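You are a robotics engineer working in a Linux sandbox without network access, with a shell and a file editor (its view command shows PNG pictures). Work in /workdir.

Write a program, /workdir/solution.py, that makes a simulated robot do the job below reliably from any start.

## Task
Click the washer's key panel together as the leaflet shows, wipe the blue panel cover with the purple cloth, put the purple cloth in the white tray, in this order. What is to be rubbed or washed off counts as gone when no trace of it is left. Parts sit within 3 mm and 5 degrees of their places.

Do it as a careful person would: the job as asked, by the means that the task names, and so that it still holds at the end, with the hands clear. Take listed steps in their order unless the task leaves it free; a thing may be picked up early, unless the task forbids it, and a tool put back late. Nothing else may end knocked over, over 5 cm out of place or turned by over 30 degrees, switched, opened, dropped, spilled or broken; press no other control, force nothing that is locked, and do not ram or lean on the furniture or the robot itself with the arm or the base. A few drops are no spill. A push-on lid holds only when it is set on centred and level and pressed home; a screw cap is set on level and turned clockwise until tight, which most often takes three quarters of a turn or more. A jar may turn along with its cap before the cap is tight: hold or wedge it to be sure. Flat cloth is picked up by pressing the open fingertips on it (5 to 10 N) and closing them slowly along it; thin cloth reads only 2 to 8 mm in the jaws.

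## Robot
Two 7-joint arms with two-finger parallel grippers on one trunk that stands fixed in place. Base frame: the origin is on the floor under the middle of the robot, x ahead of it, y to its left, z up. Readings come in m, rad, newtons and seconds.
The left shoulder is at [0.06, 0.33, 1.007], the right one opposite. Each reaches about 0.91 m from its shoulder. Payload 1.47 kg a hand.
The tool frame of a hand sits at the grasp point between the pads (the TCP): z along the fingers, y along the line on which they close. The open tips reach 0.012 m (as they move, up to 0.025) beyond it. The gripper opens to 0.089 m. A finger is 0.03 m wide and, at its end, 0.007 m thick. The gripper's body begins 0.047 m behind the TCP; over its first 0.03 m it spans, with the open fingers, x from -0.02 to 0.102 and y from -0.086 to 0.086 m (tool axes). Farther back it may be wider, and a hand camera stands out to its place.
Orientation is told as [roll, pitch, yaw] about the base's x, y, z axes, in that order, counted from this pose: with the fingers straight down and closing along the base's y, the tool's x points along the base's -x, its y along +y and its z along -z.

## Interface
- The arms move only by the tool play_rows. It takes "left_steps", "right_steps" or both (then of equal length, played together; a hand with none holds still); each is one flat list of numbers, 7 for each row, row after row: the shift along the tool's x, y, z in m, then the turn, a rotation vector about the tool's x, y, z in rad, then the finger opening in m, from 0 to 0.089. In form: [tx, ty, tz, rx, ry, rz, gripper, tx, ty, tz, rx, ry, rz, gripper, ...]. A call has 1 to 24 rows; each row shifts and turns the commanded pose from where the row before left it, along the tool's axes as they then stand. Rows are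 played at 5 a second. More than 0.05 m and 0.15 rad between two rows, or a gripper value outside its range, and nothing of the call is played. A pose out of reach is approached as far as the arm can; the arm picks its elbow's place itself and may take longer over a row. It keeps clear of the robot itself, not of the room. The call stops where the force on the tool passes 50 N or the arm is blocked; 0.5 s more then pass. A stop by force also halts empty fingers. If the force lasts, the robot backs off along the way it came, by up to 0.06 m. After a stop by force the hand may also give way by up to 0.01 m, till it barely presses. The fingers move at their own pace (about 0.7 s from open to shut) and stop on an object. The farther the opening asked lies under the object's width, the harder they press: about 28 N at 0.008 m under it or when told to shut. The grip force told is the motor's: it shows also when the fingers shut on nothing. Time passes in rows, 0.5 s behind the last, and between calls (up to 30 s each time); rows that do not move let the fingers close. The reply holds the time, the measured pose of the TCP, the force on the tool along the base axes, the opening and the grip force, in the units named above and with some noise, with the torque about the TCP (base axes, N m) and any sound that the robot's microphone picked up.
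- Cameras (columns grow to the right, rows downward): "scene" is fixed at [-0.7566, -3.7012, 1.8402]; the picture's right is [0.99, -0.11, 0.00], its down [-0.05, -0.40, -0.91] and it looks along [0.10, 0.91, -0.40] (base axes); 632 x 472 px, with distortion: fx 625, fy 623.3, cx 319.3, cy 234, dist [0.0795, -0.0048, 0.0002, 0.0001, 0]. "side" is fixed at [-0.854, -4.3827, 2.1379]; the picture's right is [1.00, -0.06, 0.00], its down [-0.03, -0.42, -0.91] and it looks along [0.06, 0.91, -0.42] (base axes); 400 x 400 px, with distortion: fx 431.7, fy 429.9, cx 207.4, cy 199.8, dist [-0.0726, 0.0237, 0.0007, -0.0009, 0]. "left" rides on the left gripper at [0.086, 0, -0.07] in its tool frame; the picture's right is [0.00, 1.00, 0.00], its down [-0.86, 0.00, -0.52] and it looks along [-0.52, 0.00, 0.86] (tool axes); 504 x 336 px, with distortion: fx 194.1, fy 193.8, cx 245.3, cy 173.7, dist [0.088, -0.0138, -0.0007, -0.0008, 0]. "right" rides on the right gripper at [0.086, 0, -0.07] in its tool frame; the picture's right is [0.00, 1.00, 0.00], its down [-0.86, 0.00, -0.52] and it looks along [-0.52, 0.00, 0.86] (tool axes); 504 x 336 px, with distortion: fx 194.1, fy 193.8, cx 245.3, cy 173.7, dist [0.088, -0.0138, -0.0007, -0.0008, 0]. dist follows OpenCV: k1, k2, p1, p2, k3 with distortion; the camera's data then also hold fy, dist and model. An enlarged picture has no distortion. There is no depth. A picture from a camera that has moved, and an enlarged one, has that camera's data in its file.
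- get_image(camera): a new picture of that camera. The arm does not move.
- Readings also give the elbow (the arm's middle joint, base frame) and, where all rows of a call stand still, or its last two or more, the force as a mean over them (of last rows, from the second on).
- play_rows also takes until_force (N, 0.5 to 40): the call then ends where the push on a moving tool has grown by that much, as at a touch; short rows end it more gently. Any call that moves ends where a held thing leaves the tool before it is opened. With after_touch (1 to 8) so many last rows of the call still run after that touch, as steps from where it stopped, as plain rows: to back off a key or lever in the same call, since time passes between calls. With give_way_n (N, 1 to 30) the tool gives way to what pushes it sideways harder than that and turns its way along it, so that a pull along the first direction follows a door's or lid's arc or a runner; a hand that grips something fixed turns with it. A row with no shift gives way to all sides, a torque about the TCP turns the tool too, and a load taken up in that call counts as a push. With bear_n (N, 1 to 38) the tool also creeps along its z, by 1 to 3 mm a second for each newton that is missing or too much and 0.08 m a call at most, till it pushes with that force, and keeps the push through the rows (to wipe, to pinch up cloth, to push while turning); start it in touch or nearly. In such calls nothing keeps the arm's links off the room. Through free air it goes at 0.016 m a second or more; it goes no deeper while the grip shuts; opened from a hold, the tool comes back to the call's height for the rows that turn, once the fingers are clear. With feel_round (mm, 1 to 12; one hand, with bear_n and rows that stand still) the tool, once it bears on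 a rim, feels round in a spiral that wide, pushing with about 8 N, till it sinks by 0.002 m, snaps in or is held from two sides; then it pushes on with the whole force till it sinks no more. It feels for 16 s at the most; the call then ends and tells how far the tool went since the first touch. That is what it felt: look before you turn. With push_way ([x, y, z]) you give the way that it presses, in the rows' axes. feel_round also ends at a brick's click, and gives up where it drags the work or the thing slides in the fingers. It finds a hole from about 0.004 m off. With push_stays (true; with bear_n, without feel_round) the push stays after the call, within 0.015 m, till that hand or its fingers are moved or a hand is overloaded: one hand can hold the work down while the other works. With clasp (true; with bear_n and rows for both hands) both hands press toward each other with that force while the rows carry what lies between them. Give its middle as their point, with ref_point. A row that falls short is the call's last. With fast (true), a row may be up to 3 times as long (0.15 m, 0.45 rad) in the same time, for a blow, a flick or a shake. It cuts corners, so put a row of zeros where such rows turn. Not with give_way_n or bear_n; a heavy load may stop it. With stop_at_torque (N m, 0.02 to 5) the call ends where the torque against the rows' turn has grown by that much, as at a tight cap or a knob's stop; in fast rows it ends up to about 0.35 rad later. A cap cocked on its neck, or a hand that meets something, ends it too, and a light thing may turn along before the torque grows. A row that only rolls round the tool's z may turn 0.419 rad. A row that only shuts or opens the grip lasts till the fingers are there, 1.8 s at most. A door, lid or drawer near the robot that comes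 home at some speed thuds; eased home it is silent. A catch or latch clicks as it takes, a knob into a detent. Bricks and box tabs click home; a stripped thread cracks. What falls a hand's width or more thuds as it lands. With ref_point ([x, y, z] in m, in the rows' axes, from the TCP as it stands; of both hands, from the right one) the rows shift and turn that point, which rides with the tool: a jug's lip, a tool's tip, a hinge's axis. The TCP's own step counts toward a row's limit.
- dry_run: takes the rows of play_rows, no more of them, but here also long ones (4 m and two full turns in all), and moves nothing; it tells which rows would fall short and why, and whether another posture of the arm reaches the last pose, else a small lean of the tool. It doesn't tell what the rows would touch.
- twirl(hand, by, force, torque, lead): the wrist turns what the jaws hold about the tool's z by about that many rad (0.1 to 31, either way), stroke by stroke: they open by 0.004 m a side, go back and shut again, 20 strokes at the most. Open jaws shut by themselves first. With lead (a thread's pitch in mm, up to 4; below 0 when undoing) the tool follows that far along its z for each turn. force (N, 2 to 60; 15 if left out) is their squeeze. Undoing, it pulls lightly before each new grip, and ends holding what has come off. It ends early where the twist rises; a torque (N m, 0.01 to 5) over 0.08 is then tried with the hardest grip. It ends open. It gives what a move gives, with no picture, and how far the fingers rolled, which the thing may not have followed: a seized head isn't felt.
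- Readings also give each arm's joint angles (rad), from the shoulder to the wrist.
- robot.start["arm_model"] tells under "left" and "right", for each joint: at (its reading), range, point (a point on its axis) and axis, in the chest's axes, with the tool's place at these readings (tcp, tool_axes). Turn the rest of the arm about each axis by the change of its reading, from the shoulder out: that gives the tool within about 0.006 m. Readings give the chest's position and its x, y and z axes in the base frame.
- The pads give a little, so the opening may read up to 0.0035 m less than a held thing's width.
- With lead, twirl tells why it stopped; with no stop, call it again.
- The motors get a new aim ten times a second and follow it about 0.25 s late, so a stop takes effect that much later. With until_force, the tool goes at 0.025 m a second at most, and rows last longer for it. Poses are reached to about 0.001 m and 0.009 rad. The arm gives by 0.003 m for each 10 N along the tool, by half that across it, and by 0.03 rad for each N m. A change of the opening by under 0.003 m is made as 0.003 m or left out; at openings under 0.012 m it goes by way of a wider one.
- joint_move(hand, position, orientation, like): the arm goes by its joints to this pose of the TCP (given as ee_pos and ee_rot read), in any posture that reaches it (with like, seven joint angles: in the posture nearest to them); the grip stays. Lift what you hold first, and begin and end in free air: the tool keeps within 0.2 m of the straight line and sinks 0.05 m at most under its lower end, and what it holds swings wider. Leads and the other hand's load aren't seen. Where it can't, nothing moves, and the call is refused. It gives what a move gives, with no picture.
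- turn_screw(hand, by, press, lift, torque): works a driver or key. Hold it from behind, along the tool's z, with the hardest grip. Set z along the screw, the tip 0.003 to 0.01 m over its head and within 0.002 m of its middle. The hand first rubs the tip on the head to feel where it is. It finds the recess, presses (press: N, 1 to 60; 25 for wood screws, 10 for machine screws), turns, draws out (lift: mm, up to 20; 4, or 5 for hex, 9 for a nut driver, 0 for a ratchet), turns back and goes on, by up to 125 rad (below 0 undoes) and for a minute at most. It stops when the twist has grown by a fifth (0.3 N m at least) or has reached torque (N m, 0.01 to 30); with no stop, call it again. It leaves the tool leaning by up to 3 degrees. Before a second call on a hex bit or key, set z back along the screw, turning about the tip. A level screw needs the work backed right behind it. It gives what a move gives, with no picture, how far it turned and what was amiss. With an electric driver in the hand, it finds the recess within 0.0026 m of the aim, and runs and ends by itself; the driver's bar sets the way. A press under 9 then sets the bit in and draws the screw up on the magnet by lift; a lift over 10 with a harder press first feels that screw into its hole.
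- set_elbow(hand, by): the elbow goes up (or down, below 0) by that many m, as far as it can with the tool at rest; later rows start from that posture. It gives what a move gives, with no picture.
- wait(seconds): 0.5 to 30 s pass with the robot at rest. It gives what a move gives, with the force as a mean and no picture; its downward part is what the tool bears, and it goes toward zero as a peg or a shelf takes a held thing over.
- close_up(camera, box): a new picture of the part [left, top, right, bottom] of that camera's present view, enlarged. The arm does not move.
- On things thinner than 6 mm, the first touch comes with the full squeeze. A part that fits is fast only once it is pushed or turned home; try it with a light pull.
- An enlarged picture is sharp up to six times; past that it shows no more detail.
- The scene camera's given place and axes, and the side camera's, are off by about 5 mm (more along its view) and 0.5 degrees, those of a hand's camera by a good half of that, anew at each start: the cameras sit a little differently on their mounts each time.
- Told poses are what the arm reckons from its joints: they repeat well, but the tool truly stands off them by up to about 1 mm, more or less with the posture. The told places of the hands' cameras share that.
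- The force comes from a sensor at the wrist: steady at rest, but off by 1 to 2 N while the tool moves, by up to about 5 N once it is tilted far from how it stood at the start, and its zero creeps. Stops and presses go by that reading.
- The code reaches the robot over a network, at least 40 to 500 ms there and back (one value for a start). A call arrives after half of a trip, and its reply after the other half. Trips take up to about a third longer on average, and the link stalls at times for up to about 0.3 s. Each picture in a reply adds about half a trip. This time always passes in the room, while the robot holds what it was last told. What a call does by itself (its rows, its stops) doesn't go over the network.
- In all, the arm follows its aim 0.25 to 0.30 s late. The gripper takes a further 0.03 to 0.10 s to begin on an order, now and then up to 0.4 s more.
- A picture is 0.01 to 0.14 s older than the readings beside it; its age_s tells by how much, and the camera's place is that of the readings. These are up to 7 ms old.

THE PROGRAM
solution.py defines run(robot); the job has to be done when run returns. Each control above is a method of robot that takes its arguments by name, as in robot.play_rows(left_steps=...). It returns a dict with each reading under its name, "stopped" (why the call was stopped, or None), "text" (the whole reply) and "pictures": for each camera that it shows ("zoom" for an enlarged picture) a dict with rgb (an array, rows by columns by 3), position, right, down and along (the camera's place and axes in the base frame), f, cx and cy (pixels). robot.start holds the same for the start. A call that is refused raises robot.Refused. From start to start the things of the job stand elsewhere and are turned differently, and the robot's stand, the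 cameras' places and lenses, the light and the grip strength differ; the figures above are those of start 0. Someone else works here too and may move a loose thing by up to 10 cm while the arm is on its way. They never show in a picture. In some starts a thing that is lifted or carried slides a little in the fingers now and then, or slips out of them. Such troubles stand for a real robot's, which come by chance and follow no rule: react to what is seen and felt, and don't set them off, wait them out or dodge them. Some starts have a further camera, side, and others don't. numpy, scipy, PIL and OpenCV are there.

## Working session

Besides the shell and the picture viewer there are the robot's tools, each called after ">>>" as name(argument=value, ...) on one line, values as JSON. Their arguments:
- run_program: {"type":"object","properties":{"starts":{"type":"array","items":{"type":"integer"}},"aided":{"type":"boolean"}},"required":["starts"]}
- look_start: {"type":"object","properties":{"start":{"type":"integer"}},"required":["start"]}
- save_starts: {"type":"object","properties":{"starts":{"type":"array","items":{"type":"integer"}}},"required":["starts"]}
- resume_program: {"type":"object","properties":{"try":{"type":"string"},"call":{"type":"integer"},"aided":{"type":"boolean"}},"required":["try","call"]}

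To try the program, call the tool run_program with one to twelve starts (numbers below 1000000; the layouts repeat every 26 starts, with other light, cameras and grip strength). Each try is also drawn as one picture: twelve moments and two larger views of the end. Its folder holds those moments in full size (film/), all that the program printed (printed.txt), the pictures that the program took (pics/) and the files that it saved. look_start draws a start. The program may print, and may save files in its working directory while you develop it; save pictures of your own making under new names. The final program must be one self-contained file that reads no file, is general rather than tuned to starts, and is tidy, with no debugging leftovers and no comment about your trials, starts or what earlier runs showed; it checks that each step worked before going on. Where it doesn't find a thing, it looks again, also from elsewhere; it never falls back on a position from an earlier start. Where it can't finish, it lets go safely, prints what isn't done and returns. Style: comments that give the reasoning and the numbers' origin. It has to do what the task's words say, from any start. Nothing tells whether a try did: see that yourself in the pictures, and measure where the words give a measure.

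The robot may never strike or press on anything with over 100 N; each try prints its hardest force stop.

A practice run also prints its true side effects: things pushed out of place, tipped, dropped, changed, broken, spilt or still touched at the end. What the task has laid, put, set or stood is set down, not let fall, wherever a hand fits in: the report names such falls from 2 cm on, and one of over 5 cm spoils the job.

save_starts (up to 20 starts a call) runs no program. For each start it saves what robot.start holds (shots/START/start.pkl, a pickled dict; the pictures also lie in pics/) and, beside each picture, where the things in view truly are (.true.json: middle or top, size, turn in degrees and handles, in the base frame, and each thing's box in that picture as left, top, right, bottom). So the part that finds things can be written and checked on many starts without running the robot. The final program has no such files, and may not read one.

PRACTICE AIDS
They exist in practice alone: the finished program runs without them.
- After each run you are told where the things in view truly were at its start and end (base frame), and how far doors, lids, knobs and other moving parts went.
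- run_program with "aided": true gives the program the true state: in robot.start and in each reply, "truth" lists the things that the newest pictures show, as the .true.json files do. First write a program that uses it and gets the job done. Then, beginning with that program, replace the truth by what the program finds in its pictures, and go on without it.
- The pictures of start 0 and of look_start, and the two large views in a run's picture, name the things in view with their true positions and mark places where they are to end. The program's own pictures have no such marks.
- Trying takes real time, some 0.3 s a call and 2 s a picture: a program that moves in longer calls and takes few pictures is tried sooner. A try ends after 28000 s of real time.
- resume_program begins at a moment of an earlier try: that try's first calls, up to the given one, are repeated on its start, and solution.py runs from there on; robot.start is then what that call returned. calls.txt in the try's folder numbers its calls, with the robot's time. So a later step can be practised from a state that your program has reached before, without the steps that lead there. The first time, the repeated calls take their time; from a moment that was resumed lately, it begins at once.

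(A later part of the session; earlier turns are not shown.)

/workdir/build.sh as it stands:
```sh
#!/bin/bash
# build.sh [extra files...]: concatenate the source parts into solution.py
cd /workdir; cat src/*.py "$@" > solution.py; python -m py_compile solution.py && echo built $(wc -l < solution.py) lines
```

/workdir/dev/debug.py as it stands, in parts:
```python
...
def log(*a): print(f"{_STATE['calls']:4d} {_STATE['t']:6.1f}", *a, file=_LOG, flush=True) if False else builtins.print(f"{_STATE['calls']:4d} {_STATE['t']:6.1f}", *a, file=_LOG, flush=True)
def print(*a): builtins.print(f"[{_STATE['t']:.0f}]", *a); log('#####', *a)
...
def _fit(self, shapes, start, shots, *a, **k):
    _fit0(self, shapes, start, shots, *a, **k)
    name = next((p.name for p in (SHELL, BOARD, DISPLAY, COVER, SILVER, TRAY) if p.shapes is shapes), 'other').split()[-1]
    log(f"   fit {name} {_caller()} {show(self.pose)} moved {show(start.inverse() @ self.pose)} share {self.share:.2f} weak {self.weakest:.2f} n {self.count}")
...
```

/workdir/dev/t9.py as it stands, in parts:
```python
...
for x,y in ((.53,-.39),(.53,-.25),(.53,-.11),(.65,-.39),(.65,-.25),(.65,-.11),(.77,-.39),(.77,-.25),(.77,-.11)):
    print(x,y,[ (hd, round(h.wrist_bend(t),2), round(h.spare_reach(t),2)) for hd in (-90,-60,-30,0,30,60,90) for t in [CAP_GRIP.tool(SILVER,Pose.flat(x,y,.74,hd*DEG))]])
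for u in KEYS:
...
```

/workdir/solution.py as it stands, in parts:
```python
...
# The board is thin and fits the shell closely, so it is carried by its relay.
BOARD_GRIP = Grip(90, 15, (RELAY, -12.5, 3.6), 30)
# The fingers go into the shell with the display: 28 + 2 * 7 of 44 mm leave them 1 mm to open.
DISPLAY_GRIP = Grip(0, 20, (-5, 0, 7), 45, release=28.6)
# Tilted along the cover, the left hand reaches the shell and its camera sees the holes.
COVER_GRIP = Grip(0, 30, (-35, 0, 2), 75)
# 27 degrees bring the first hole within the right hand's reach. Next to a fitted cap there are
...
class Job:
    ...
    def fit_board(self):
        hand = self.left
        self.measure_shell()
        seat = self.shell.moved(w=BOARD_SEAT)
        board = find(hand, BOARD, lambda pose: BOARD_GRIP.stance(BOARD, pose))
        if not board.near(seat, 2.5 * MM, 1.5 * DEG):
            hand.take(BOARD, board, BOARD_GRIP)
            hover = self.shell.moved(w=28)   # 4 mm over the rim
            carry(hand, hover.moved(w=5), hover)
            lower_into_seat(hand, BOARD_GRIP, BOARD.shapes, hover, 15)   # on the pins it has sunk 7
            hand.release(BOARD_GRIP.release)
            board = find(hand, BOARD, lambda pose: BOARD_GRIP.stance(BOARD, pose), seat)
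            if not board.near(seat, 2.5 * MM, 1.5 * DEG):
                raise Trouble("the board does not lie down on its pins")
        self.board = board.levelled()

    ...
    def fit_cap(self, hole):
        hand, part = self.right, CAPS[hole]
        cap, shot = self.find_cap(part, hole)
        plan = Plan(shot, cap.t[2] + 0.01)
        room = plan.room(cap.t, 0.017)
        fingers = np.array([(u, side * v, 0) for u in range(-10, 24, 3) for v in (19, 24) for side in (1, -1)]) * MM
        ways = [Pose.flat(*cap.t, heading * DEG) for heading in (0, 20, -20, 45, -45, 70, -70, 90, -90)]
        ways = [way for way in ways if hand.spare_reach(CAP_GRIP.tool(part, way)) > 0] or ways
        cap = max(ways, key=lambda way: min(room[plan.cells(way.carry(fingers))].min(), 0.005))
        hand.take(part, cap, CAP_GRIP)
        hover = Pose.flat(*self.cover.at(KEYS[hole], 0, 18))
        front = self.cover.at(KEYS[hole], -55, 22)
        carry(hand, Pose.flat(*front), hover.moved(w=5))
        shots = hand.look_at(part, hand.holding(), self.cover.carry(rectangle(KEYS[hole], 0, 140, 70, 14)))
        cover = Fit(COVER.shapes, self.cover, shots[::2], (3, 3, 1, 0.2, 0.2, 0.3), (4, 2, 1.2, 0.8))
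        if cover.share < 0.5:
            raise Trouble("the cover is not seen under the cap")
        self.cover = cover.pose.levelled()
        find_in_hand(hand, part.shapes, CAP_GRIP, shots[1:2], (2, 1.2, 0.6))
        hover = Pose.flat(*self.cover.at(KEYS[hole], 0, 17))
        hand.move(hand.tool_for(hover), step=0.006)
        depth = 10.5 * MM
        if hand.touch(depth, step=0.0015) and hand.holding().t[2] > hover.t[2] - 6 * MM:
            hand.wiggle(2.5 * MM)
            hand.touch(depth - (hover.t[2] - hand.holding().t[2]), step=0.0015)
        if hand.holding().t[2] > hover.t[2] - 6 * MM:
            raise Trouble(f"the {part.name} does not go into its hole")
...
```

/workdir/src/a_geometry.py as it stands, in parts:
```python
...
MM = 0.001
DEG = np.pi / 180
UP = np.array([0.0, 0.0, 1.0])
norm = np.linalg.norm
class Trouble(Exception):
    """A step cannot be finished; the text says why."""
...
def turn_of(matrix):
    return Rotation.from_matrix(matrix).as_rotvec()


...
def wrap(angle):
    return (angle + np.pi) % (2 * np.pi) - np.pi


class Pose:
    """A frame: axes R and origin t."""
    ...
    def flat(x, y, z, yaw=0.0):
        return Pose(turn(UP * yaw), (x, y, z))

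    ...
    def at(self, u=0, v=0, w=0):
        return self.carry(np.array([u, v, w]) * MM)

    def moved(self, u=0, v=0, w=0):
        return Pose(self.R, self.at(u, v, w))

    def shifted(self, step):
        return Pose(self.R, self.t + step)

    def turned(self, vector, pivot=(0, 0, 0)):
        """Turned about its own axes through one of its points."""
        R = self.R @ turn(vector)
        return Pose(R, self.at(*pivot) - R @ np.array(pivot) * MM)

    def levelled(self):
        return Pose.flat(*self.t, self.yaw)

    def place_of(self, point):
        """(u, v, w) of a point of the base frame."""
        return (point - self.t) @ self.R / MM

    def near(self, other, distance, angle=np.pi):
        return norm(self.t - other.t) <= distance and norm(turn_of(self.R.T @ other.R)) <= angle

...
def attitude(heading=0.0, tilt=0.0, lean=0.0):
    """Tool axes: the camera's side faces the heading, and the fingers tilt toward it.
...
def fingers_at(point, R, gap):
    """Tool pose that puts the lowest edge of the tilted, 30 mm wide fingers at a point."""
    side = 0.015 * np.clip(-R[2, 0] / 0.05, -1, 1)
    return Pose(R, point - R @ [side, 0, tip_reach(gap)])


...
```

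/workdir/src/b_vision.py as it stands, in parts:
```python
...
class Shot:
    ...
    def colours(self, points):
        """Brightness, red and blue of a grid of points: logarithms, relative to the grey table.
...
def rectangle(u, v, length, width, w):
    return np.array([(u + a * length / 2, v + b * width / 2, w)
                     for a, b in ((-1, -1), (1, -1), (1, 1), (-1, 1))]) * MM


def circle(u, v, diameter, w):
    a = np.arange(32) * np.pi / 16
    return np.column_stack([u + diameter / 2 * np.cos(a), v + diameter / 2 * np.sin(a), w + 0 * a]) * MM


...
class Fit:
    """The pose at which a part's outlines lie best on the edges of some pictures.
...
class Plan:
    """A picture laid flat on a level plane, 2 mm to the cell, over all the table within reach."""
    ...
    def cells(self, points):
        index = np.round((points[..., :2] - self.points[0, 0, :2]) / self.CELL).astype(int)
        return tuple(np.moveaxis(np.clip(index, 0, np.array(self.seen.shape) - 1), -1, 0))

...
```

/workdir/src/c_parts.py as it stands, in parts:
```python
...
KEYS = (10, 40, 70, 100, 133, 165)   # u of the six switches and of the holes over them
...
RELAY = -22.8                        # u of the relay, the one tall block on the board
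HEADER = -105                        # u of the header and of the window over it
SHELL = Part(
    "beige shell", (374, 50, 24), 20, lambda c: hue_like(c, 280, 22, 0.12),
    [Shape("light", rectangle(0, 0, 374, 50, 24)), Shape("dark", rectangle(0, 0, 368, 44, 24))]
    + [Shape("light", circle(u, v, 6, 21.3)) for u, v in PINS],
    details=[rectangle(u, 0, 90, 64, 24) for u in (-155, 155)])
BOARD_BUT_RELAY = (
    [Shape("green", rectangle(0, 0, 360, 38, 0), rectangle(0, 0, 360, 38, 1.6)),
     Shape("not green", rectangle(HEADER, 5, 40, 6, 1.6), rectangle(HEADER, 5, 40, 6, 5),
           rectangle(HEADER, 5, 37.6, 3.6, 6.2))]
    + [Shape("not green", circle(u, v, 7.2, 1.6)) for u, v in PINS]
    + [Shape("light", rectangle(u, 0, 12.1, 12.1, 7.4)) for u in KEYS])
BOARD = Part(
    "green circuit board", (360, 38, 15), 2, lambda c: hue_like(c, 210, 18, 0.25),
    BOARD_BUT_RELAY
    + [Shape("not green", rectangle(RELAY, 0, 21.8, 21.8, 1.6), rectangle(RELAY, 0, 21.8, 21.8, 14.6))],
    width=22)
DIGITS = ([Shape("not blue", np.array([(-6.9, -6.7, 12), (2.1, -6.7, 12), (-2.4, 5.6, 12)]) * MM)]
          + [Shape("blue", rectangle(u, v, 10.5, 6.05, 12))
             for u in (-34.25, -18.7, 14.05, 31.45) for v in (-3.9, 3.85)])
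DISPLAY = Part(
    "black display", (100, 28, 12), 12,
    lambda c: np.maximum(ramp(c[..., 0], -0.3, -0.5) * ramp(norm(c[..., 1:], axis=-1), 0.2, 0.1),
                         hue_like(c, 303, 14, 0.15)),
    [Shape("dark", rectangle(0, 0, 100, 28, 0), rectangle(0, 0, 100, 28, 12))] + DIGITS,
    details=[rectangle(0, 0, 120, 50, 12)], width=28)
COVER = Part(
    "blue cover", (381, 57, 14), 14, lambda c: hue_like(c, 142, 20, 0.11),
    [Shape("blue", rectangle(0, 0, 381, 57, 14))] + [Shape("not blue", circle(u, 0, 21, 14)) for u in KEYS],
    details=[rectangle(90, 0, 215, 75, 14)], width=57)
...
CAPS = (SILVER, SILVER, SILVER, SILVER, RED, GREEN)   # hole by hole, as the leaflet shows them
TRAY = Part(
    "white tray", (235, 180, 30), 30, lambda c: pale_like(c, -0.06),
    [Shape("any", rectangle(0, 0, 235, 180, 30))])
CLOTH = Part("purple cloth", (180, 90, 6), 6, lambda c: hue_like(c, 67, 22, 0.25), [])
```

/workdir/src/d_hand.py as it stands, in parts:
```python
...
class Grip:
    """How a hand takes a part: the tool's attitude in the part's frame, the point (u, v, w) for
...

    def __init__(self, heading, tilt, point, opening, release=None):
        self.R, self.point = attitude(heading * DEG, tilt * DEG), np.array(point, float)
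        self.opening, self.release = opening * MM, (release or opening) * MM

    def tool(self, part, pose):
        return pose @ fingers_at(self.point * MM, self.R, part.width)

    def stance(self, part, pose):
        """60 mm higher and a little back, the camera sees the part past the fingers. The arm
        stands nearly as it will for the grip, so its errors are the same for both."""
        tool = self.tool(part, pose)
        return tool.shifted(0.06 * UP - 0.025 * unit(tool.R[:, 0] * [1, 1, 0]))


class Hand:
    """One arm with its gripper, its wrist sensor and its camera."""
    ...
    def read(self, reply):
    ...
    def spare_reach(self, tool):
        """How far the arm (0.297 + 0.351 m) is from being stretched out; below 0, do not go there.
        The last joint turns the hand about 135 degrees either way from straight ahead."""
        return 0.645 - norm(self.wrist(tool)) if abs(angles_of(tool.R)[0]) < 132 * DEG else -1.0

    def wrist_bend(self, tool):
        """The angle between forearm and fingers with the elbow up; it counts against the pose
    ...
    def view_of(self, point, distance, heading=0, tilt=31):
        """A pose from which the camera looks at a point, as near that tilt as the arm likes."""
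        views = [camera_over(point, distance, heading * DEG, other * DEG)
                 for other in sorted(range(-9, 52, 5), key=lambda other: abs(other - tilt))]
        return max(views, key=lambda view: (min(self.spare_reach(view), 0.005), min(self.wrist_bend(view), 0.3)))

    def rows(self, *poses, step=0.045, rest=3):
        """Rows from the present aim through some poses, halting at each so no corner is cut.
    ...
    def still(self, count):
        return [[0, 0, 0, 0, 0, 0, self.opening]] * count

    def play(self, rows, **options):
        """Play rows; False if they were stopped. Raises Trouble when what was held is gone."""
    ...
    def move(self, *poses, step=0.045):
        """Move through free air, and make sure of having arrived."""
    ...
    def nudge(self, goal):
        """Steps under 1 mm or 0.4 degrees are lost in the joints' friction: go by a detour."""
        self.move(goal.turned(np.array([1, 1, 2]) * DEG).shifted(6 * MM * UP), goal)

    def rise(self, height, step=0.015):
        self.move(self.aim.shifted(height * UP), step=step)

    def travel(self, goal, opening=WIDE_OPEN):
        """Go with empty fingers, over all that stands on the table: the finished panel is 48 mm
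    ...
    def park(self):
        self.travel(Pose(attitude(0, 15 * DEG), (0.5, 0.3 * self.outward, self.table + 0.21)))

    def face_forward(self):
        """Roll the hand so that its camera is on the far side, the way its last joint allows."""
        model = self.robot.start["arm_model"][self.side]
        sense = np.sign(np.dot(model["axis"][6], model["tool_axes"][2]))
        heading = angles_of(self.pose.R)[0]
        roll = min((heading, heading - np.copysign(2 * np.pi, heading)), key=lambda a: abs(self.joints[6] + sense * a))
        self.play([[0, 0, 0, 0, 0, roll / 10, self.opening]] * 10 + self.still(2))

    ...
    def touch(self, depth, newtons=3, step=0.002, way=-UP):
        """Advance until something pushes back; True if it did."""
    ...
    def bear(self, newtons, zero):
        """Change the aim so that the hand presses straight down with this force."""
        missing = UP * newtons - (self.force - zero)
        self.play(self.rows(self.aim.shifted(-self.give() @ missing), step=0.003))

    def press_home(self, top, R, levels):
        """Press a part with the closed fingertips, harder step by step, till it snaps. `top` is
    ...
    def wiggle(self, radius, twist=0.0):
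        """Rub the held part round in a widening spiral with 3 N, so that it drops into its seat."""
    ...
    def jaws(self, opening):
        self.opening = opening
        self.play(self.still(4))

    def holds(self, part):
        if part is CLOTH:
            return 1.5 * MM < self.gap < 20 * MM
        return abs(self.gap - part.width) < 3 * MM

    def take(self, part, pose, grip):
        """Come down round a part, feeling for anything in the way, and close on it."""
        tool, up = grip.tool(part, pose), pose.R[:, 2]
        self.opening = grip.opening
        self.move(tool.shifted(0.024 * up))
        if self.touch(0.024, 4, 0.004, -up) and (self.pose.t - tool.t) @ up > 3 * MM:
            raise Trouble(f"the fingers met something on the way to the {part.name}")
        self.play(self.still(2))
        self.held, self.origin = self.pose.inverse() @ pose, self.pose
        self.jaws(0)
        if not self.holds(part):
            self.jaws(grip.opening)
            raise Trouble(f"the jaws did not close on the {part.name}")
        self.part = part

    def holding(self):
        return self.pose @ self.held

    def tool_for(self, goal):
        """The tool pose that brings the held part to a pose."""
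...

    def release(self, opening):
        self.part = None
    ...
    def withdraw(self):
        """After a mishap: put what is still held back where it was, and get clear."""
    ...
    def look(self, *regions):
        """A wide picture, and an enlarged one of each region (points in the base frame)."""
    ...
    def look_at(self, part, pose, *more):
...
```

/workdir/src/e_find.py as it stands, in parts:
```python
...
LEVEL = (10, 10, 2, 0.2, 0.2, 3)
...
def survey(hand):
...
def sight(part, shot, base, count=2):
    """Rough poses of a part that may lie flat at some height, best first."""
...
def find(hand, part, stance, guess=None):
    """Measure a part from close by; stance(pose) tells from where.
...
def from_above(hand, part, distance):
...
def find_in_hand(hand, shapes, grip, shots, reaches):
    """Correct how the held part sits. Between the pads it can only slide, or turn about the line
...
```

```bash
cd /workdir && cat > src/f_job.py <<'E'


# ------------------------------------------------------------------------------------ the job

# The board is thin and fits the shell closely, so it is carried by its relay.
BOARD_GRIP = Grip(90, 15, (RELAY, -12.5, 3.6), 30)
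# The fingers go into the shell with the display: 28 + 2 * 7 of 44 mm leave them 1 mm to open.
DISPLAY_GRIP = Grip(0, 20, (-5, 0, 7), 45, release=28.6)
# Tilted along the cover, the left hand reaches the shell and its camera sees the holes.
COVER_GRIP = Grip(0, 30, (-35, 0, 2), 75)
# 24 degrees bring the first hole within the right hand's reach. Next to a fitted cap there are
# 10 mm for a finger.
CAP_GRIP = Grip(0, 24, (-4, 0, 8.5), 32, release=22.5)

# Heights of the undersides when home: w of the shell, of the board, of the shell, of the cover.
BOARD_SEAT, DISPLAY_SEAT, COVER_SEAT, CAP_SEAT = 8.5, 2, 13.5, 3


def lower_into_seat(hand, grip, shapes, hover, entered, reaches=(5, 3, 1.5, 0.8)):
    """Line the held part up at the hover pose and lower it till it is `entered` mm under it.

    The fits have about 0.6 mm of play. A part that stops short stands on a rim or a pin: it is
    rubbed round till it drops in, and else lifted and lined up anew.
    """
    part = hand.part
    ends = np.array([(-0.5, 0, 0), (0.5, 0, 0)]) * part.size[0] * MM

    def sunk():
        return -hover.place_of(hand.holding().t)[2]

    for _ in range(3):
        for looks in range(4):
            find_in_hand(hand, shapes, grip, hand.look_at(part, hand.holding()), reaches)
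            off = hand.holding().carry(ends) - hover.carry(ends)
            if looks == 3 or norm(off[:, :2], axis=1).max() < 0.7 * MM and abs(off[:, 2]).max() < 1.5 * MM:
                break
            if norm(turn_of(hand.tool_for(hover).R.T @ (hover.R @ grip.R))) > 8 * DEG:
                raise Trouble(f"the {part.name} has turned in the fingers")
            hand.nudge(hand.tool_for(hover))
        hand.touch((entered + 8) * MM)
        if sunk() < entered:
            hand.wiggle(2 * MM, 0.5 * DEG)
            hand.touch((entered + 8 - sunk()) * MM)
        if sunk() >= entered:
            return hand.release(grip.release)
        hand.rise(sunk() * MM, 0.004)
    raise Trouble(f"the {part.name} does not go into its seat")


def carry(hand, *goals):
    """Lift the held part straight to the height of the first goal, and take it through them."""
    tools = [hand.tool_for(goal) for goal in goals]
    hand.move(hand.aim.shifted(UP * max(tools[0].t[2] - hand.aim.t[2], 0.012)), *tools, step=0.02)


def free_spot(hand, spots, half_length, half_width):
    """Of some (pose, merit) pairs, the best one with bare table under a rectangle round it."""
    middle = np.mean([pose.t for pose, _ in spots], 0)
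    hand.travel(hand.view_of(middle, 0.3))
    plan = Plan(hand.look()[0], hand.table)
    room = plan.room()
    u, v = np.meshgrid(np.linspace(-1, 1, 21) * half_length, np.linspace(-1, 1, 13) * half_width)
    patch = np.column_stack([u.ravel(), v.ravel(), 0 * u.ravel()]) * MM

    def merit(spot):
        clear = room[plan.cells(spot[0].carry(patch))]
        return spot[1] + min(clear.min(), 0.012) - (clear == 0).mean()

    return max(spots, key=merit)[0]


def rests_in(pose, seat, proud, angle):
    """Whether a part is in its seat, at most so many mm too high and degrees askew."""
    u, v, w = seat.place_of(pose.t)
    return np.hypot(u, v) < 2.5 and -3 < w < proud and pose.near(seat, 1, angle * DEG)


class Job:
    def __init__(self, robot):
        self.left, self.right = Hand(robot, "left"), Hand(robot, "right")
        self.shell = self.board = self.display = self.cover = self.tray = None   # as last seen

    def insist(self, step, *args):
        """Do a step. Each one begins by looking, so after a mishap it can simply start over."""
        for tries_left in range(7, -1, -1):
            try:
                return step(*args)
            except (Trouble, self.left.robot.Refused) as trouble:
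                for hand in (self.left, self.right):
                    hand.withdraw()
                if not tries_left:
                    raise Trouble(trouble)
                print(f"  {trouble}: once more")

    def prepare(self):
        for hand in (self.left, self.right):
            hand.face_forward()
        self.insist(self.right.park)
        for hand in (self.left, self.right):
            self.insist(calibrate, hand)

    def measure_shell(self):
        """The shell has a millimetre of play in its jig, so it is measured anew for each part."""
        hand, stance = self.left, from_above(self.left, SHELL, 0.18)
        if not self.shell:
            self.shell = find(hand, SHELL, stance).levelled()
            return
        hand.travel(stance(self.shell))
        fit = Fit(SHELL.shapes, self.shell, hand.look_at(SHELL, self.shell), LEVEL, (3, 1.5, 0.8))
        if fit.sure:   # else a part lies on it
            self.shell = fit.pose.levelled()

    # ---- the board

    def fit_board(self):
        hand = self.left
        self.measure_shell()
        seat = self.shell.moved(w=BOARD_SEAT)
        board = find(hand, BOARD, BOARD_GRIP.stance)
        if not rests_in(board, seat, 2.5, 1.5):
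            hand.take(BOARD, board, BOARD_GRIP)
            hover = self.shell.moved(w=28)   # 4 mm over the rim
            carry(hand, hover.moved(w=5), hover)
            lower_into_seat(hand, BOARD_GRIP, BOARD_BUT_RELAY, hover, 15)   # on the pins it has sunk 7
            board = find(hand, BOARD, BOARD_GRIP.stance, seat)
            if not rests_in(board, seat, 2.5, 1.5):
                raise Trouble("the board does not lie down on its pins")
        self.board = board.levelled()

    # ---- the display

    def hand_over_display(self):
        """Only the left hand reaches the header: the right one lays the display where both reach."""
        hand = self.right
        self.left.park()
        spots = [Pose.flat(x, y, hand.table, self.shell.yaw + swing * DEG)
                 for x in np.arange(0.54, 0.7, 0.005) for y in np.arange(-0.1, 0.08, 0.015)
                 for swing in (0, -10, 10)]
        spots = [(spot, min(self.left.spare_reach(DISPLAY_GRIP.stance(spot)) - 0.02, 0)
                  - 0.02 * norm(spot.t - self.shell.t)) for spot in spots]
        upright = Grip(DISPLAY, 180, 0, (12, 0, 2), 45)
        spots = [spot for spot in spots if hand.spare_reach(upright.stance(spot[0])) > 0.01]
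        spot = free_spot(hand, spots, 55, 32)
        display = find(hand, DISPLAY, from_above(hand, DISPLAY, 0.17))
        # Pads flat on its sides if the arm's length allows; a lean rolls it a little in the jaws.
        ways = [(Grip(DISPLAY, heading, tilt, (12, 0, 2 + 0.4 * abs(lean)), 45), display.turned([lean * DEG, 0, 0], (0, 0, 6)), lean)
                for heading in (180, 0) for tilt in (10, 0, 20, -8) for lean in (0, -4, 4, -8, 8, -12, 12)]

        def merit(way):
            reach = min(hand.spare_reach(way[0].tool(pose).shifted(UP * height))
                        for pose in (way[1], spot) for height in (0, 0.05))
            return min(reach, 0.004) - abs(way[2]) * 0.0004

        grip, display, _ = max(ways, key=merit)
        hand.travel(grip.tool(display).shifted(0.05 * UP), grip.opening)
        hand.take(display, grip)
        carry(hand, hand.holding().levelled().shifted(0.03 * UP), spot.moved(w=30), spot.moved(w=10))   # over the caps
        if not hand.touch(0.016) or hand.holding().t[2] > hand.table + 6 * MM:
            raise Trouble("the display cannot be set down")
        hand.release(grip.release)
        self.display = spot
        hand.park()

    def display_on_header(self):
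        """Measure the board round its header, and tell whether the display lies there."""
        hand = self.left
        hand.travel(DISPLAY_GRIP.stance(self.board.moved(HEADER - 30, 0, 8)))
        shots = hand.look(self.board.carry(rectangle(HEADER, 0, 130, 60, 8)))
        digits = Fit(DIGITS, self.board.moved(HEADER, 0, DISPLAY_SEAT + 1), shots, (4, 4, 3, 0.5, 1, 2))
        if digits.sure:
            return rests_in(digits.pose, self.board.moved(HEADER, 0, DISPLAY_SEAT), 3.5, 4)
        board = Fit(BOARD.shapes, self.board, shots, LEVEL, (3, 1.5, 0.8))
        if board.sure:
            self.board = board.pose.levelled()
        return False

    def fit_display(self):
        hand = self.left
        if not self.display:
            self.hand_over_display()
        if not self.display_on_header():
            guess, self.display = self.display, None
            self.display = find(hand, DISPLAY, DISPLAY_GRIP.stance, guess)
            hand.take(self.display, DISPLAY_GRIP)
            hover = self.board.moved(HEADER, 0, DISPLAY_SEAT + 17)   # 3 mm over the shell's rim
            carry(hand, hover.moved(w=5), hover)
            lower_into_seat(hand, DISPLAY_GRIP, DISPLAY.shapes, hover, 13.8)
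            hand.rise(0.014, 0.002)
        top = self.board.at(HEADER, 0, DISPLAY_SEAT + 12)
        if not hand.press_home(top, self.board.R @ DISPLAY_GRIP.R, (8, 14, 18, 22, 26)):   # takes 15 to 20 N
            raise Trouble("the display does not snap on the header")
        if not self.display_on_header():
            raise Trouble("the display is not seen on its header")

    # ---- the cover

    def fit_cover(self):
        hand = self.left
        self.measure_shell()
        seat = self.shell.moved(w=COVER_SEAT)
        self.cover = find(hand, COVER, COVER_GRIP.stance, self.cover)
        if not rests_in(self.cover, seat, 5, 1.5):
            hand.take(self.cover, COVER_GRIP)
            hover = self.shell.moved(w=29)   # the display stands about level with the rim, at 24
            carry(hand, hover.moved(w=5), hover)
            self.cover = seat
            lower_into_seat(hand, COVER_GRIP, COVER.shapes, hover, 10)
        top = seat.at(-12, 0, 14)   # near the middle, beside the first hole
        if not hand.press_home(top, seat.R @ COVER_GRIP.R, (8, 15, 19, 23, 27, 31)):   # takes up to 24 N
            raise Trouble("the cover does not snap on")
        self.cover = find(hand, COVER, COVER_GRIP.stance, seat)
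        if not rests_in(self.cover, seat, 2.5, 1):
            raise Trouble("the cover does not sit on the shell")
        hand.park()

    # ---- the caps

    def caps_in_holes(self):
        """For each hole, whether a cap of the right colour stands in it."""
        hand = self.right
        hand.travel(hand.view_of(self.cover.at(90, 0, 14), 0.2))
        shots = hand.look_at(COVER, self.cover)
        cover = Fit(COVER.shapes, self.cover, shots, (3, 3, 1, 0.2, 0.2, 0.3), (3, 1.5, 0.8))
        if cover.share < 0.4:
            raise Trouble("the cover is not seen on the shell")
        self.cover, found = cover.pose.levelled(), []
        for u, part in zip(KEYS, CAPS):
            seat = self.cover.moved(u, 0, CAP_SEAT)
            colour = part.colour(shots[1].colours(seat.carry(circle(0, 0, 15, 20))[None])).mean()
            fit = Fit(part.shapes[1:], seat.moved(w=2), shots[1:], (1, 1, 3, 0.05, 0.05, 0.05), (1.5, 0.8))
            log('CAPCHECK', u, round(colour, 2), round(fit.share, 2), seat.place_of(fit.pose.t).round(1))
            found.append(colour > 0.4 and fit.share > 0.6)
        return found

    def find_cap(self, part, hole):
        hand = self.right
        fitted = [self.cover.at(u, 0, 14) for u in KEYS[:hole]]
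        for shot in survey(hand):
            for lead in sight(part, shot, hand.table, 8):
                if any(norm((lead.t - key)[:2]) < 0.02 for key in fitted) or lead.t[0] > 0.88:
                    continue
                lead = max((Pose.flat(*lead.t, heading * DEG) for heading in range(0, -91, -15)),
                           key=lambda way: min(hand.wrist_bend(CAP_GRIP.tool(way)), 0.3))
                hand.travel(CAP_GRIP.stance(lead))
                shots = hand.look_at(part, lead)
                fit = Fit(part.shapes, lead, shots[1:], (5, 5, 0.3, 0.05, 0.05, 0.05))
                if fit.sure and fit.share > 0.75:
                    return fit.pose.levelled(), shots[0]
        raise Trouble(f"no {part.name} is to be found")

    def take_cap(self, hole):
        hand, part = self.right, CAPS[hole]
        cap, shot = self.find_cap(part, hole)
        plan = Plan(shot, cap.t[2] + 0.01)
        room = plan.room(cap.t, 0.017)
        fingers = np.array([(u, side * v, 0) for u in range(-10, 24, 3) for v in (19, 24) for side in (1, -1)]) * MM

        def merit(way):
            tool = CAP_GRIP.tool(way)
            return (min(hand.spare_reach(tool), 0), min(room[plan.cells(way.carry(fingers))].min(), 0.004),
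                    min(hand.wrist_bend(tool), 0.25))

        cap = max((cap.turned(UP * swing * DEG) for swing in (0, -20, 20, -40, 40, -60, 60, 80, 100)), key=merit)
        hand.take(cap, CAP_GRIP, part)

    def insert_cap(self, hole):
        hand, part, u = self.right, CAPS[hole], KEYS[hole]
        front = self.cover.at(u, -55, 22)
        carry(hand, Pose.flat(*front), Pose.flat(*self.cover.at(u, 0, 23)))
        shots = hand.look_at(part, hand.holding(), self.cover.carry(rectangle(u + 15, 0, 140, 70, 14)))
        cover = Fit(COVER.shapes[:1] + COVER.shapes[1 + hole:], self.cover, shots[::2], (3, 3, 1, 0.2, 0.2, 0.3), (4, 2, 1.2, 0.8))
        if cover.share < 0.5:
            raise Trouble("the cover is not seen under the cap")
        self.cover = cover.pose.levelled()
        find_in_hand(hand, part.shapes, CAP_GRIP, shots[1:2], (2, 1.2, 0.6))
        hover = Pose.flat(*self.cover.at(u, 0, 17))
        hand.move(hand.tool_for(hover), step=0.006)
        depth = 10.5 * MM
        if hand.touch(depth, step=0.0015) and hand.holding().t[2] > hover.t[2] - 6 * MM:
            hand.wiggle(2.5 * MM)
            hand.touch(depth - (hover.t[2] - hand.holding().t[2]), step=0.0015)
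        if hand.holding().t[2] > hover.t[2] - 6 * MM:
            raise Trouble(f"the {part.name} does not go into its hole")
        hand.release(CAP_GRIP.release)
        hand.rise(0.022, 0.006)

    def fit_cap(self, hole):
        if not self.caps_in_holes()[hole]:
            self.take_cap(hole)
            self.insert_cap(hole)
        top = self.cover.at(KEYS[hole], 0, CAP_SEAT + 20)
        if not self.right.press_home(top, CAP_GRIP.R, (5, 9, 13, 17, 21, 25)):   # takes 8 to 12 N
            raise Trouble(f"the {CAPS[hole].name} does not snap")

    def check_caps(self):
        if not all(self.caps_in_holes()):
            raise Trouble("not all caps are seen in their holes")
        self.right.park()

    # ---- the cloth

    def find_cloth(self, shot, height):
        plan = Plan(shot, height)
        count, labels, stats, _ = cv2.connectedComponentsWithStats(
            ((CLOTH.colour(plan.colours) > 0.5) & plan.seen).astype(np.uint8))
        if count < 2 or stats[1:, cv2.CC_STAT_AREA].max() < 300:
            return None
        return plan.points[labels == 1 + np.argmax(stats[1:, cv2.CC_STAT_AREA])]

    def take_cloth(self):
        hand = self.left
        points = next((p for shot in survey(hand) for p in [self.find_cloth(shot, hand.table)] if p is not None), None)
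        if points is None:
            raise Trouble("the purple cloth is not to be found")
        for _ in range(2):
            hand.travel(hand.view_of(points.mean(0), 0.2, -60))
            points = self.find_cloth(hand.look()[0], hand.table + 0.006)
            if points is None:
                raise Trouble("the purple cloth is no longer there")
        middle = points.mean(0)
        length = np.linalg.svd(points[:, :2] - middle[:2], full_matrices=False)[2][0]
        R = attitude((np.arctan2(length[1], length[0]) + 35 * DEG) % np.pi - 125 * DEG)
        hand.travel(fingers_at(middle + 0.03 * UP, R, 0.06), 0.06)
        hand.touch(0.04, 3, 0.003)
        hand.origin = hand.pose
        hand.play(hand.still(6), bear_n=7)
        hand.opening = 0
        hand.play([[0, 0, 0, 0, 0, 0, gap] for gap in np.linspace(0.057, 0, 20)] + hand.still(3), bear_n=7)
        hand.aim = hand.pose
        hand.play(hand.rows(hand.aim.shifted(0.03 * UP), step=0.01))
        hand.aim = hand.pose
        if not hand.holds(CLOTH):
            raise Trouble("the fingers did not get hold of the cloth")
        hand.part = CLOTH
        hand.rise(0.11, 0.02)

    def wipe(self):
        hand = self.left
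        if not hand.part:
            hand.travel(hand.view_of(self.cover.at(HEADER, 0, 14), 0.18, -90))
            hand.look(self.cover.carry(rectangle(HEADER, 0, 170, 62, 14)))
            self.take_cloth()
        R = attitude(self.cover.yaw, 25 * DEG)

        def over(u, v, w):
            return fingers_at(self.cover.at(u, v, w), R, hand.gap)

        for lanes in ((1,), (12, -10)):
            hand.move(over(HEADER, 0, 115), over(HEADER, 0, 40), step=0.02)
            zero = hand.force
            if not hand.touch(0.03):
                raise Trouble("the cloth does not meet the cover")
            hand.play(hand.still(2))
            for v in lanes:
                hand.bear(6, zero * [0, 0, 1] + hand.force * [1, 1, 0])
                stroke = [over(u, v, 0) for u in (-168, -42) * 2]
                hand.play(hand.rows(*(Pose(R, [*pose.t[:2], hand.aim.t[2]]) for pose in stroke), step=0.012))
            hand.move(over(-42, 0, 115), over(-215, 0, 125), step=0.02)
            hand.look(self.cover.carry(rectangle(HEADER, 0, 170, 62, 14)))

    def stow_cloth(self):
        hand = self.left
        hand.move(hand.view_of(np.array([0.84, 0.33, hand.table]), 0.3), step=0.03)
        shot = hand.look()[0]
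        rough = sight(TRAY, shot, hand.table, 1)
        if not rough:
            raise Trouble("the white tray is not to be seen")
        tray = Pose.flat(*rough[0].t, wrap(2 * rough[0].yaw) / 2)
        R = attitude(tray.yaw, 30 * DEG)
        hand.move(*(fingers_at(tray.at(-5, v, w), R, hand.gap) for v, w in ((10, 125), (10, 85), (-40, 25))), step=0.015)
        hand.touch(0.022, 2)
        hand.release(0.045)
        hand.rise(0.1)
        hand.travel(hand.view_of(tray.t, 0.27))
        hand.look()
        hand.park()


def run(robot):
    job = Job(robot)
    steps = [("the board on its pins", job.fit_board), ("the display on its header", job.fit_display),
             ("the cover on the shell", job.fit_cover)]
    steps += [(f"the {cap.name} in hole {hole + 1}", lambda hole=hole: job.fit_cap(hole)) for hole, cap in enumerate(CAPS)]
    steps += [("the check of the caps", job.check_caps), ("the cover wiped", job.wipe), ("the cloth in the tray", job.stow_cloth)]
    try:
        job.prepare()
        while steps:
            job.insist(steps[0][1])
            print("Done:", steps.pop(0)[0])
    except Trouble as trouble:
        print(f"Giving up: {trouble}. Not done: {', '.join(name for name, _ in steps)}.")
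E
python - <<'E'
def sub(path, old, new):
    s = open(path).read()
    assert s.count(old) >= 1, (path, old)
    open(path, 'w').write(s.replace(old, new))
f='/workdir/src/f_job.py'
sub(f,'BOARD_GRIP = Grip(90','BOARD_GRIP = Grip(BOARD, 90'); sub(f,'DISPLAY_GRIP = Grip(0','DISPLAY_GRIP = Grip(DISPLAY, 0')
sub(f,'COVER_GRIP = Grip(0','COVER_GRIP = Grip(COVER, 0'); sub(f,'CAP_GRIP = Grip(0, 24, (-4, 0, 8.5), 32, release=22.5)','CAP_GRIPS = {cap: Grip(cap, 0, 24, (-4, 0, 8.5), 32, release=22.5) for cap in CAPS}')
sub(f,'hand.take(BOARD, board, BOARD_GRIP)','hand.take(board, BOARD_GRIP)')
sub(f,'hand.take(cap, CAP_GRIP, part)','hand.take(cap, CAP_GRIP)')
sub(f,'top, CAP_GRIP.R','top, CAP_GRIPS[CAPS[hole]].R')
sub(f,'CAP_GRIP.','CAP_GRIPS[part].'); sub(f,'CAP_GRIP,','CAP_GRIPS[part],'); sub(f,'CAP_GRIP)','CAP_GRIPS[part])')
d='/workdir/src/d_hand.py'
sub(d,'''    def __init__(self, heading, tilt, point, opening, release=None):
        self.R, self.point = attitude(heading * DEG, tilt * DEG), np.array(point, float)''','''    def __init__(self, part, heading, tilt, point, opening, release=None):
        self.part, self.R, self.point = part, attitude(heading * DEG, tilt * DEG), np.array(point, float)''')
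sub(d,'''    def tool(self, part, pose):
        return pose @ fingers_at(self.point * MM, self.R, part.width)

    def stance(self, part, pose):''','''    def tool(self, pose):
        return pose @ fingers_at(self.point * MM, self.R, self.part.width)

    def stance(self, pose):''')
sub(d,'tool = self.tool(part, pose)','tool = self.tool(pose)')
sub(d,'''    def take(self, part, pose, grip):''','''    def take(self, pose, grip):''')
sub(d,'tool, up = grip.tool(part, pose), pose.R[:, 2]','part, tool, up = grip.part, grip.tool(pose), pose.R[:, 2]')
g='/workdir/dev/debug.py'
sub(g,"if p.shapes is shapes), 'other')","if p.shapes is shapes), 'other')")
E
./build.sh dev/debug.py
```

```text
built 1398 lines
```

>>> run_program(starts=[30,31,32], aided=true)

```text
start 30: the program ran to its end; ended at 419 s after 218 calls; force stops 0; side effects: none; picture: runs/021_start30/film.png
truly, at the start (base frame, m): green circuit board middle [0.669, 0.061, 0.747], turned -91.0 degrees; black display block middle [0.744, -0.309, 0.746], turned -118.0 degrees; blue panel cover middle [0.592, 0.033, 0.747], turned -90.0 degrees; silver key cap middle [0.625, -0.264, 0.75], turned -147.0 degrees; silver key cap middle [0.649, -0.147, 0.75], turned 179.0 degrees; silver key cap middle [0.723, -0.192, 0.75], turned -179.0 degrees; silver key cap middle [0.649, -0.187, 0.75], turned 178.0 degrees; red key cap middle [0.568, -0.217, 0.75], turned -162.0 degrees; green key cap middle [0.769, -0.22, 0.75], turned 171.0 degrees; purple cloth middle [0.62, 0.382, 0.743], its own corners [[0.53, 0.426, 0.742], [0.531, 0.425, 0.745], [0.71, 0.421, 0.745], [0.709, 0.424, 0.742]], 56% lying open; panel tray top [0.86, 0.385, 0.744], turned -90.0 degrees; teal t-shirt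 middle [0.771, -0.689, 0.742], its own corners (two of the hem, then the upper outer ends) [[0.565, -0.887, 0.742], [0.518, -0.557, 0.742], [0.85, -0.424, 0.743], [0.92, -0.923, 0.743]], the middle of its top edge [0.972, -0.661, 0.742], 100% lying open
truly, at the end (base frame, m): green circuit board middle [0.76, 0.05, 0.767], turned -90.0 degrees; black display block middle [0.657, 0.105, 0.746], turned -91.0 degrees; blue panel cover middle [0.592, 0.033, 0.747], turned -90.0 degrees; silver key cap middle [0.625, -0.264, 0.75], turned -147.0 degrees; silver key cap middle [0.649, -0.147, 0.75], turned 179.0 degrees; silver key cap middle [0.723, -0.192, 0.75], turned -179.0 degrees; silver key cap middle [0.649, -0.187, 0.75], turned 178.0 degrees; red key cap middle [0.568, -0.217, 0.75], turned -162.0 degrees; green key cap middle [0.769, -0.22, 0.75], turned 171.0 degrees; purple cloth middle [0.62, 0.382, 0.743], its own corners [[0.53, 0.426, 0.742], [0.531, 0.425, 0.745], [0.71, 0.421, 0.745], [0.709, 0.424, 0.742]], 56% lying open; beige panel shell middle [0.76, 0.05, 0.764], turned -90.0 degrees; leaflet middle [1.006, 0.034, 0.873], turned -102.0 degrees; white tray middle [0.86, 0.385, 0.755], turned -90.0 degrees
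[101] Done: the board on its pins
[148]   the display cannot be set down: once more
[226]   the black display is not seen in the fingers as it should be: once more
[260]   the black display is not seen in the fingers as it should be: once more
[295]   the black display is not seen in the fingers as it should be: once more
[313]   the jaws did not close on the black display: once more
[350]   the black display is not seen in the fingers as it should be: once more
[384]   the black display is not seen in the fingers as it should be: once more
[419] Giving up: the black display is not seen in the fingers as it should be. Not done: the display on its header, the cover on the shell, the silver cap in hole 1, the silver cap in hole 2, the silver cap in hole 3, the silver cap in hole 4, the red cap in hole 5, the green cap in hole 6, the check of the caps, the cover wiped, the cloth in the tray.

start 31: the program ran to its end; ended at 308 s after 176 calls; force stops 0; side effects: none; picture: runs/021_start31/film.png
truly, at the start (base frame, m): green circuit board middle [0.662, 0.09, 0.747], turned -85.0 degrees; black display block middle [0.772, -0.276, 0.746], turned -67.0 degrees; blue panel cover middle [0.578, 0.108, 0.747], turned -90.0 degrees; silver key cap middle [0.557, -0.249, 0.75], turned -180.0 degrees; silver key cap middle [0.673, -0.128, 0.75], turned 146.0 degrees; silver key cap middle [0.686, -0.192, 0.75], turned -180.0 degrees; silver key cap middle [0.641, -0.258, 0.75], turned 163.0 degrees; red key cap middle [0.543, -0.146, 0.75], turned -144.0 degrees; green key cap middle [0.65, -0.347, 0.75], turned -163.0 degrees; purple cloth middle [0.62, 0.382, 0.743], its own corners [[0.53, 0.426, 0.742], [0.531, 0.425, 0.745], [0.71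, 0.421, 0.745], [0.709, 0.424, 0.742]], 56% lying open; panel tray top [0.86, 0.385, 0.744], turned -90.0 degrees; beige panel shell middle [0.76, 0.05, 0.764], turned -90.0 degrees
truly, at the end (base frame, m): green circuit board middle [0.76, 0.051, 0.767], turned -90.0 degrees; black display block middle [0.615, -0.171, 0.754], turned 175.0 degrees; blue panel cover middle [0.578, 0.108, 0.747], turned -90.0 degrees; silver key cap middle [0.557, -0.249, 0.75], turned -180.0 degrees; silver key cap middle [0.655, -0.12, 0.75], turned 141.0 degrees; silver key cap middle [0.686, -0.192, 0.75], turned -180.0 degrees; silver key cap middle [0.641, -0.258, 0.75], turned 163.0 degrees; red key cap middle [0.543, -0.146, 0.75], turned -144.0 degrees; purple cloth middle [0.62, 0.382, 0.743], its own corners [[0.53, 0.426, 0.742], [0.531, 0.425, 0.745], [0.71, 0.421, 0.745], [0.709, 0.424, 0.742]], 56% lying open; panel tray top [0.86, 0.385, 0.744], turned -90.0 degrees; beige panel shell middle [0.761, 0.05, 0.764], turned -90.0 degrees; white tray middle [0.86, 0.385, 0.755], turned -90.0 degrees
[96] Done: the board on its pins
[128]   the black display slipped out of the fingers: once more
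[155]   the black display is not to be found within the right hand's reach: once more
[181]   the black display is not to be found within the right hand's reach: once more
[206]   the black display is not to be found within the right hand's reach: once more
[231]   the black display is not to be found within the right hand's reach: once more
[256]   the black display is not to be found within the right hand's reach: once more
[281]   the black display is not to be found within the right hand's reach: once more
[307] Giving up: the black display is not to be found within the right hand's reach. Not done: the display on its header, the cover on the shell, the silver cap in hole 1, the silver cap in hole 2, the silver cap in hole 3, the silver cap in hole 4, the red cap in hole 5, the green cap in hole 6, the check of the caps, the cover wiped, the cloth in the tray.

start 32: the program ran to its end; ended at 406 s after 230 calls; force stops 0; side effects: none; picture: runs/021_start32/film.png
truly, at the start (base frame, m): green circuit board middle [0.661, 0.023, 0.747], turned -93.0 degrees; black display block middle [0.746, -0.263, 0.746], turned -84.0 degrees; blue panel cover middle [0.581, 0.012, 0.747], turned -89.0 degrees; silver key cap middle [0.591, -0.247, 0.75], turned -163.0 degrees; silver key cap middle [0.68, -0.203, 0.75], turned 176.0 degrees; silver key cap middle [0.547, -0.309, 0.75], turned -164.0 degrees; silver key cap middle [0.678, -0.254, 0.75], turned -164.0 degrees; red key cap middle [0.595, -0.205, 0.75], turned 180.0 degrees; green key cap middle [0.668, -0.343, 0.75], turned -176.0 degrees; purple cloth middle [0.62, 0.382, 0.743], its own corners [[0.53, 0.426, 0.742], [0.531, 0.425, 0.745], [0.71, 0.421, 0.745], [0.709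, 0.424, 0.742]], 56% lying open; panel tray top [0.86, 0.385, 0.744], turned -90.0 degrees; teal t-shirt middle [0.771, -0.689, 0.742], its own corners (two of the hem, then the upper outer ends) [[0.565, -0.887, 0.742], [0.518, -0.557, 0.742], [0.85, -0.424, 0.743], [0.92, -0.923, 0.743]], the middle of its top edge [0.972, -0.661, 0.742], 100% lying open
truly, at the end (base frame, m): green circuit board middle [0.76, 0.05, 0.767], turned -90.0 degrees; black display block middle [0.677, 0.05, 0.746], turned -87.0 degrees; blue panel cover middle [0.581, 0.012, 0.747], turned -89.0 degrees; silver key cap middle [0.591, -0.247, 0.75], turned -163.0 degrees; silver key cap middle [0.68, -0.203, 0.75], turned 176.0 degrees; silver key cap middle [0.547, -0.309, 0.75], turned -164.0 degrees; silver key cap middle [0.678, -0.254, 0.75], turned -164.0 degrees; red key cap middle [0.595, -0.205, 0.75], turned 180.0 degrees; green key cap middle [0.668, -0.343, 0.75], turned -176.0 degrees; purple cloth middle [0.62, 0.382, 0.743], its own corners [[0.53, 0.426, 0.742], [0.531, 0.425, 0.745], [0.71, 0.421, 0.745], [0.709, 0.424, 0.742]], 56% lying open; panel tray top [0.86, 0.385, 0.744], turned -90.0 degrees; beige panel shell middle [0.76, 0.05, 0.764], turned -90.0 degrees; leaflet middle [0.974, -0.015, 0.873], turned -111.0 degrees; white tray middle [0.86, 0.385, 0.755], turned -90.0 degrees
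[114] Done: the board on its pins
[188]   the black display is not seen in the fingers as it should be: once more
[219]   the black display is not seen in the fingers as it should be: once more
[250]   the black display is not seen in the fingers as it should be: once more
[281]   the black display is not seen in the fingers as it should be: once more
[312]   the black display is not seen in the fingers as it should be: once more
[343]   the black display is not seen in the fingers as it should be: once more
[374]   the black display is not seen in the fingers as it should be: once more
[406] Giving up: the black display is not seen in the fingers as it should be. Not done: the display on its header, the cover on the shell, the silver cap in hole 1, the silver cap in hole 2, the silver cap in hole 3, the silver cap in hole 4, the red cap in hole 5, the green cap in hole 6, the check of the caps, the cover wiped, the cloth in the tray.
```

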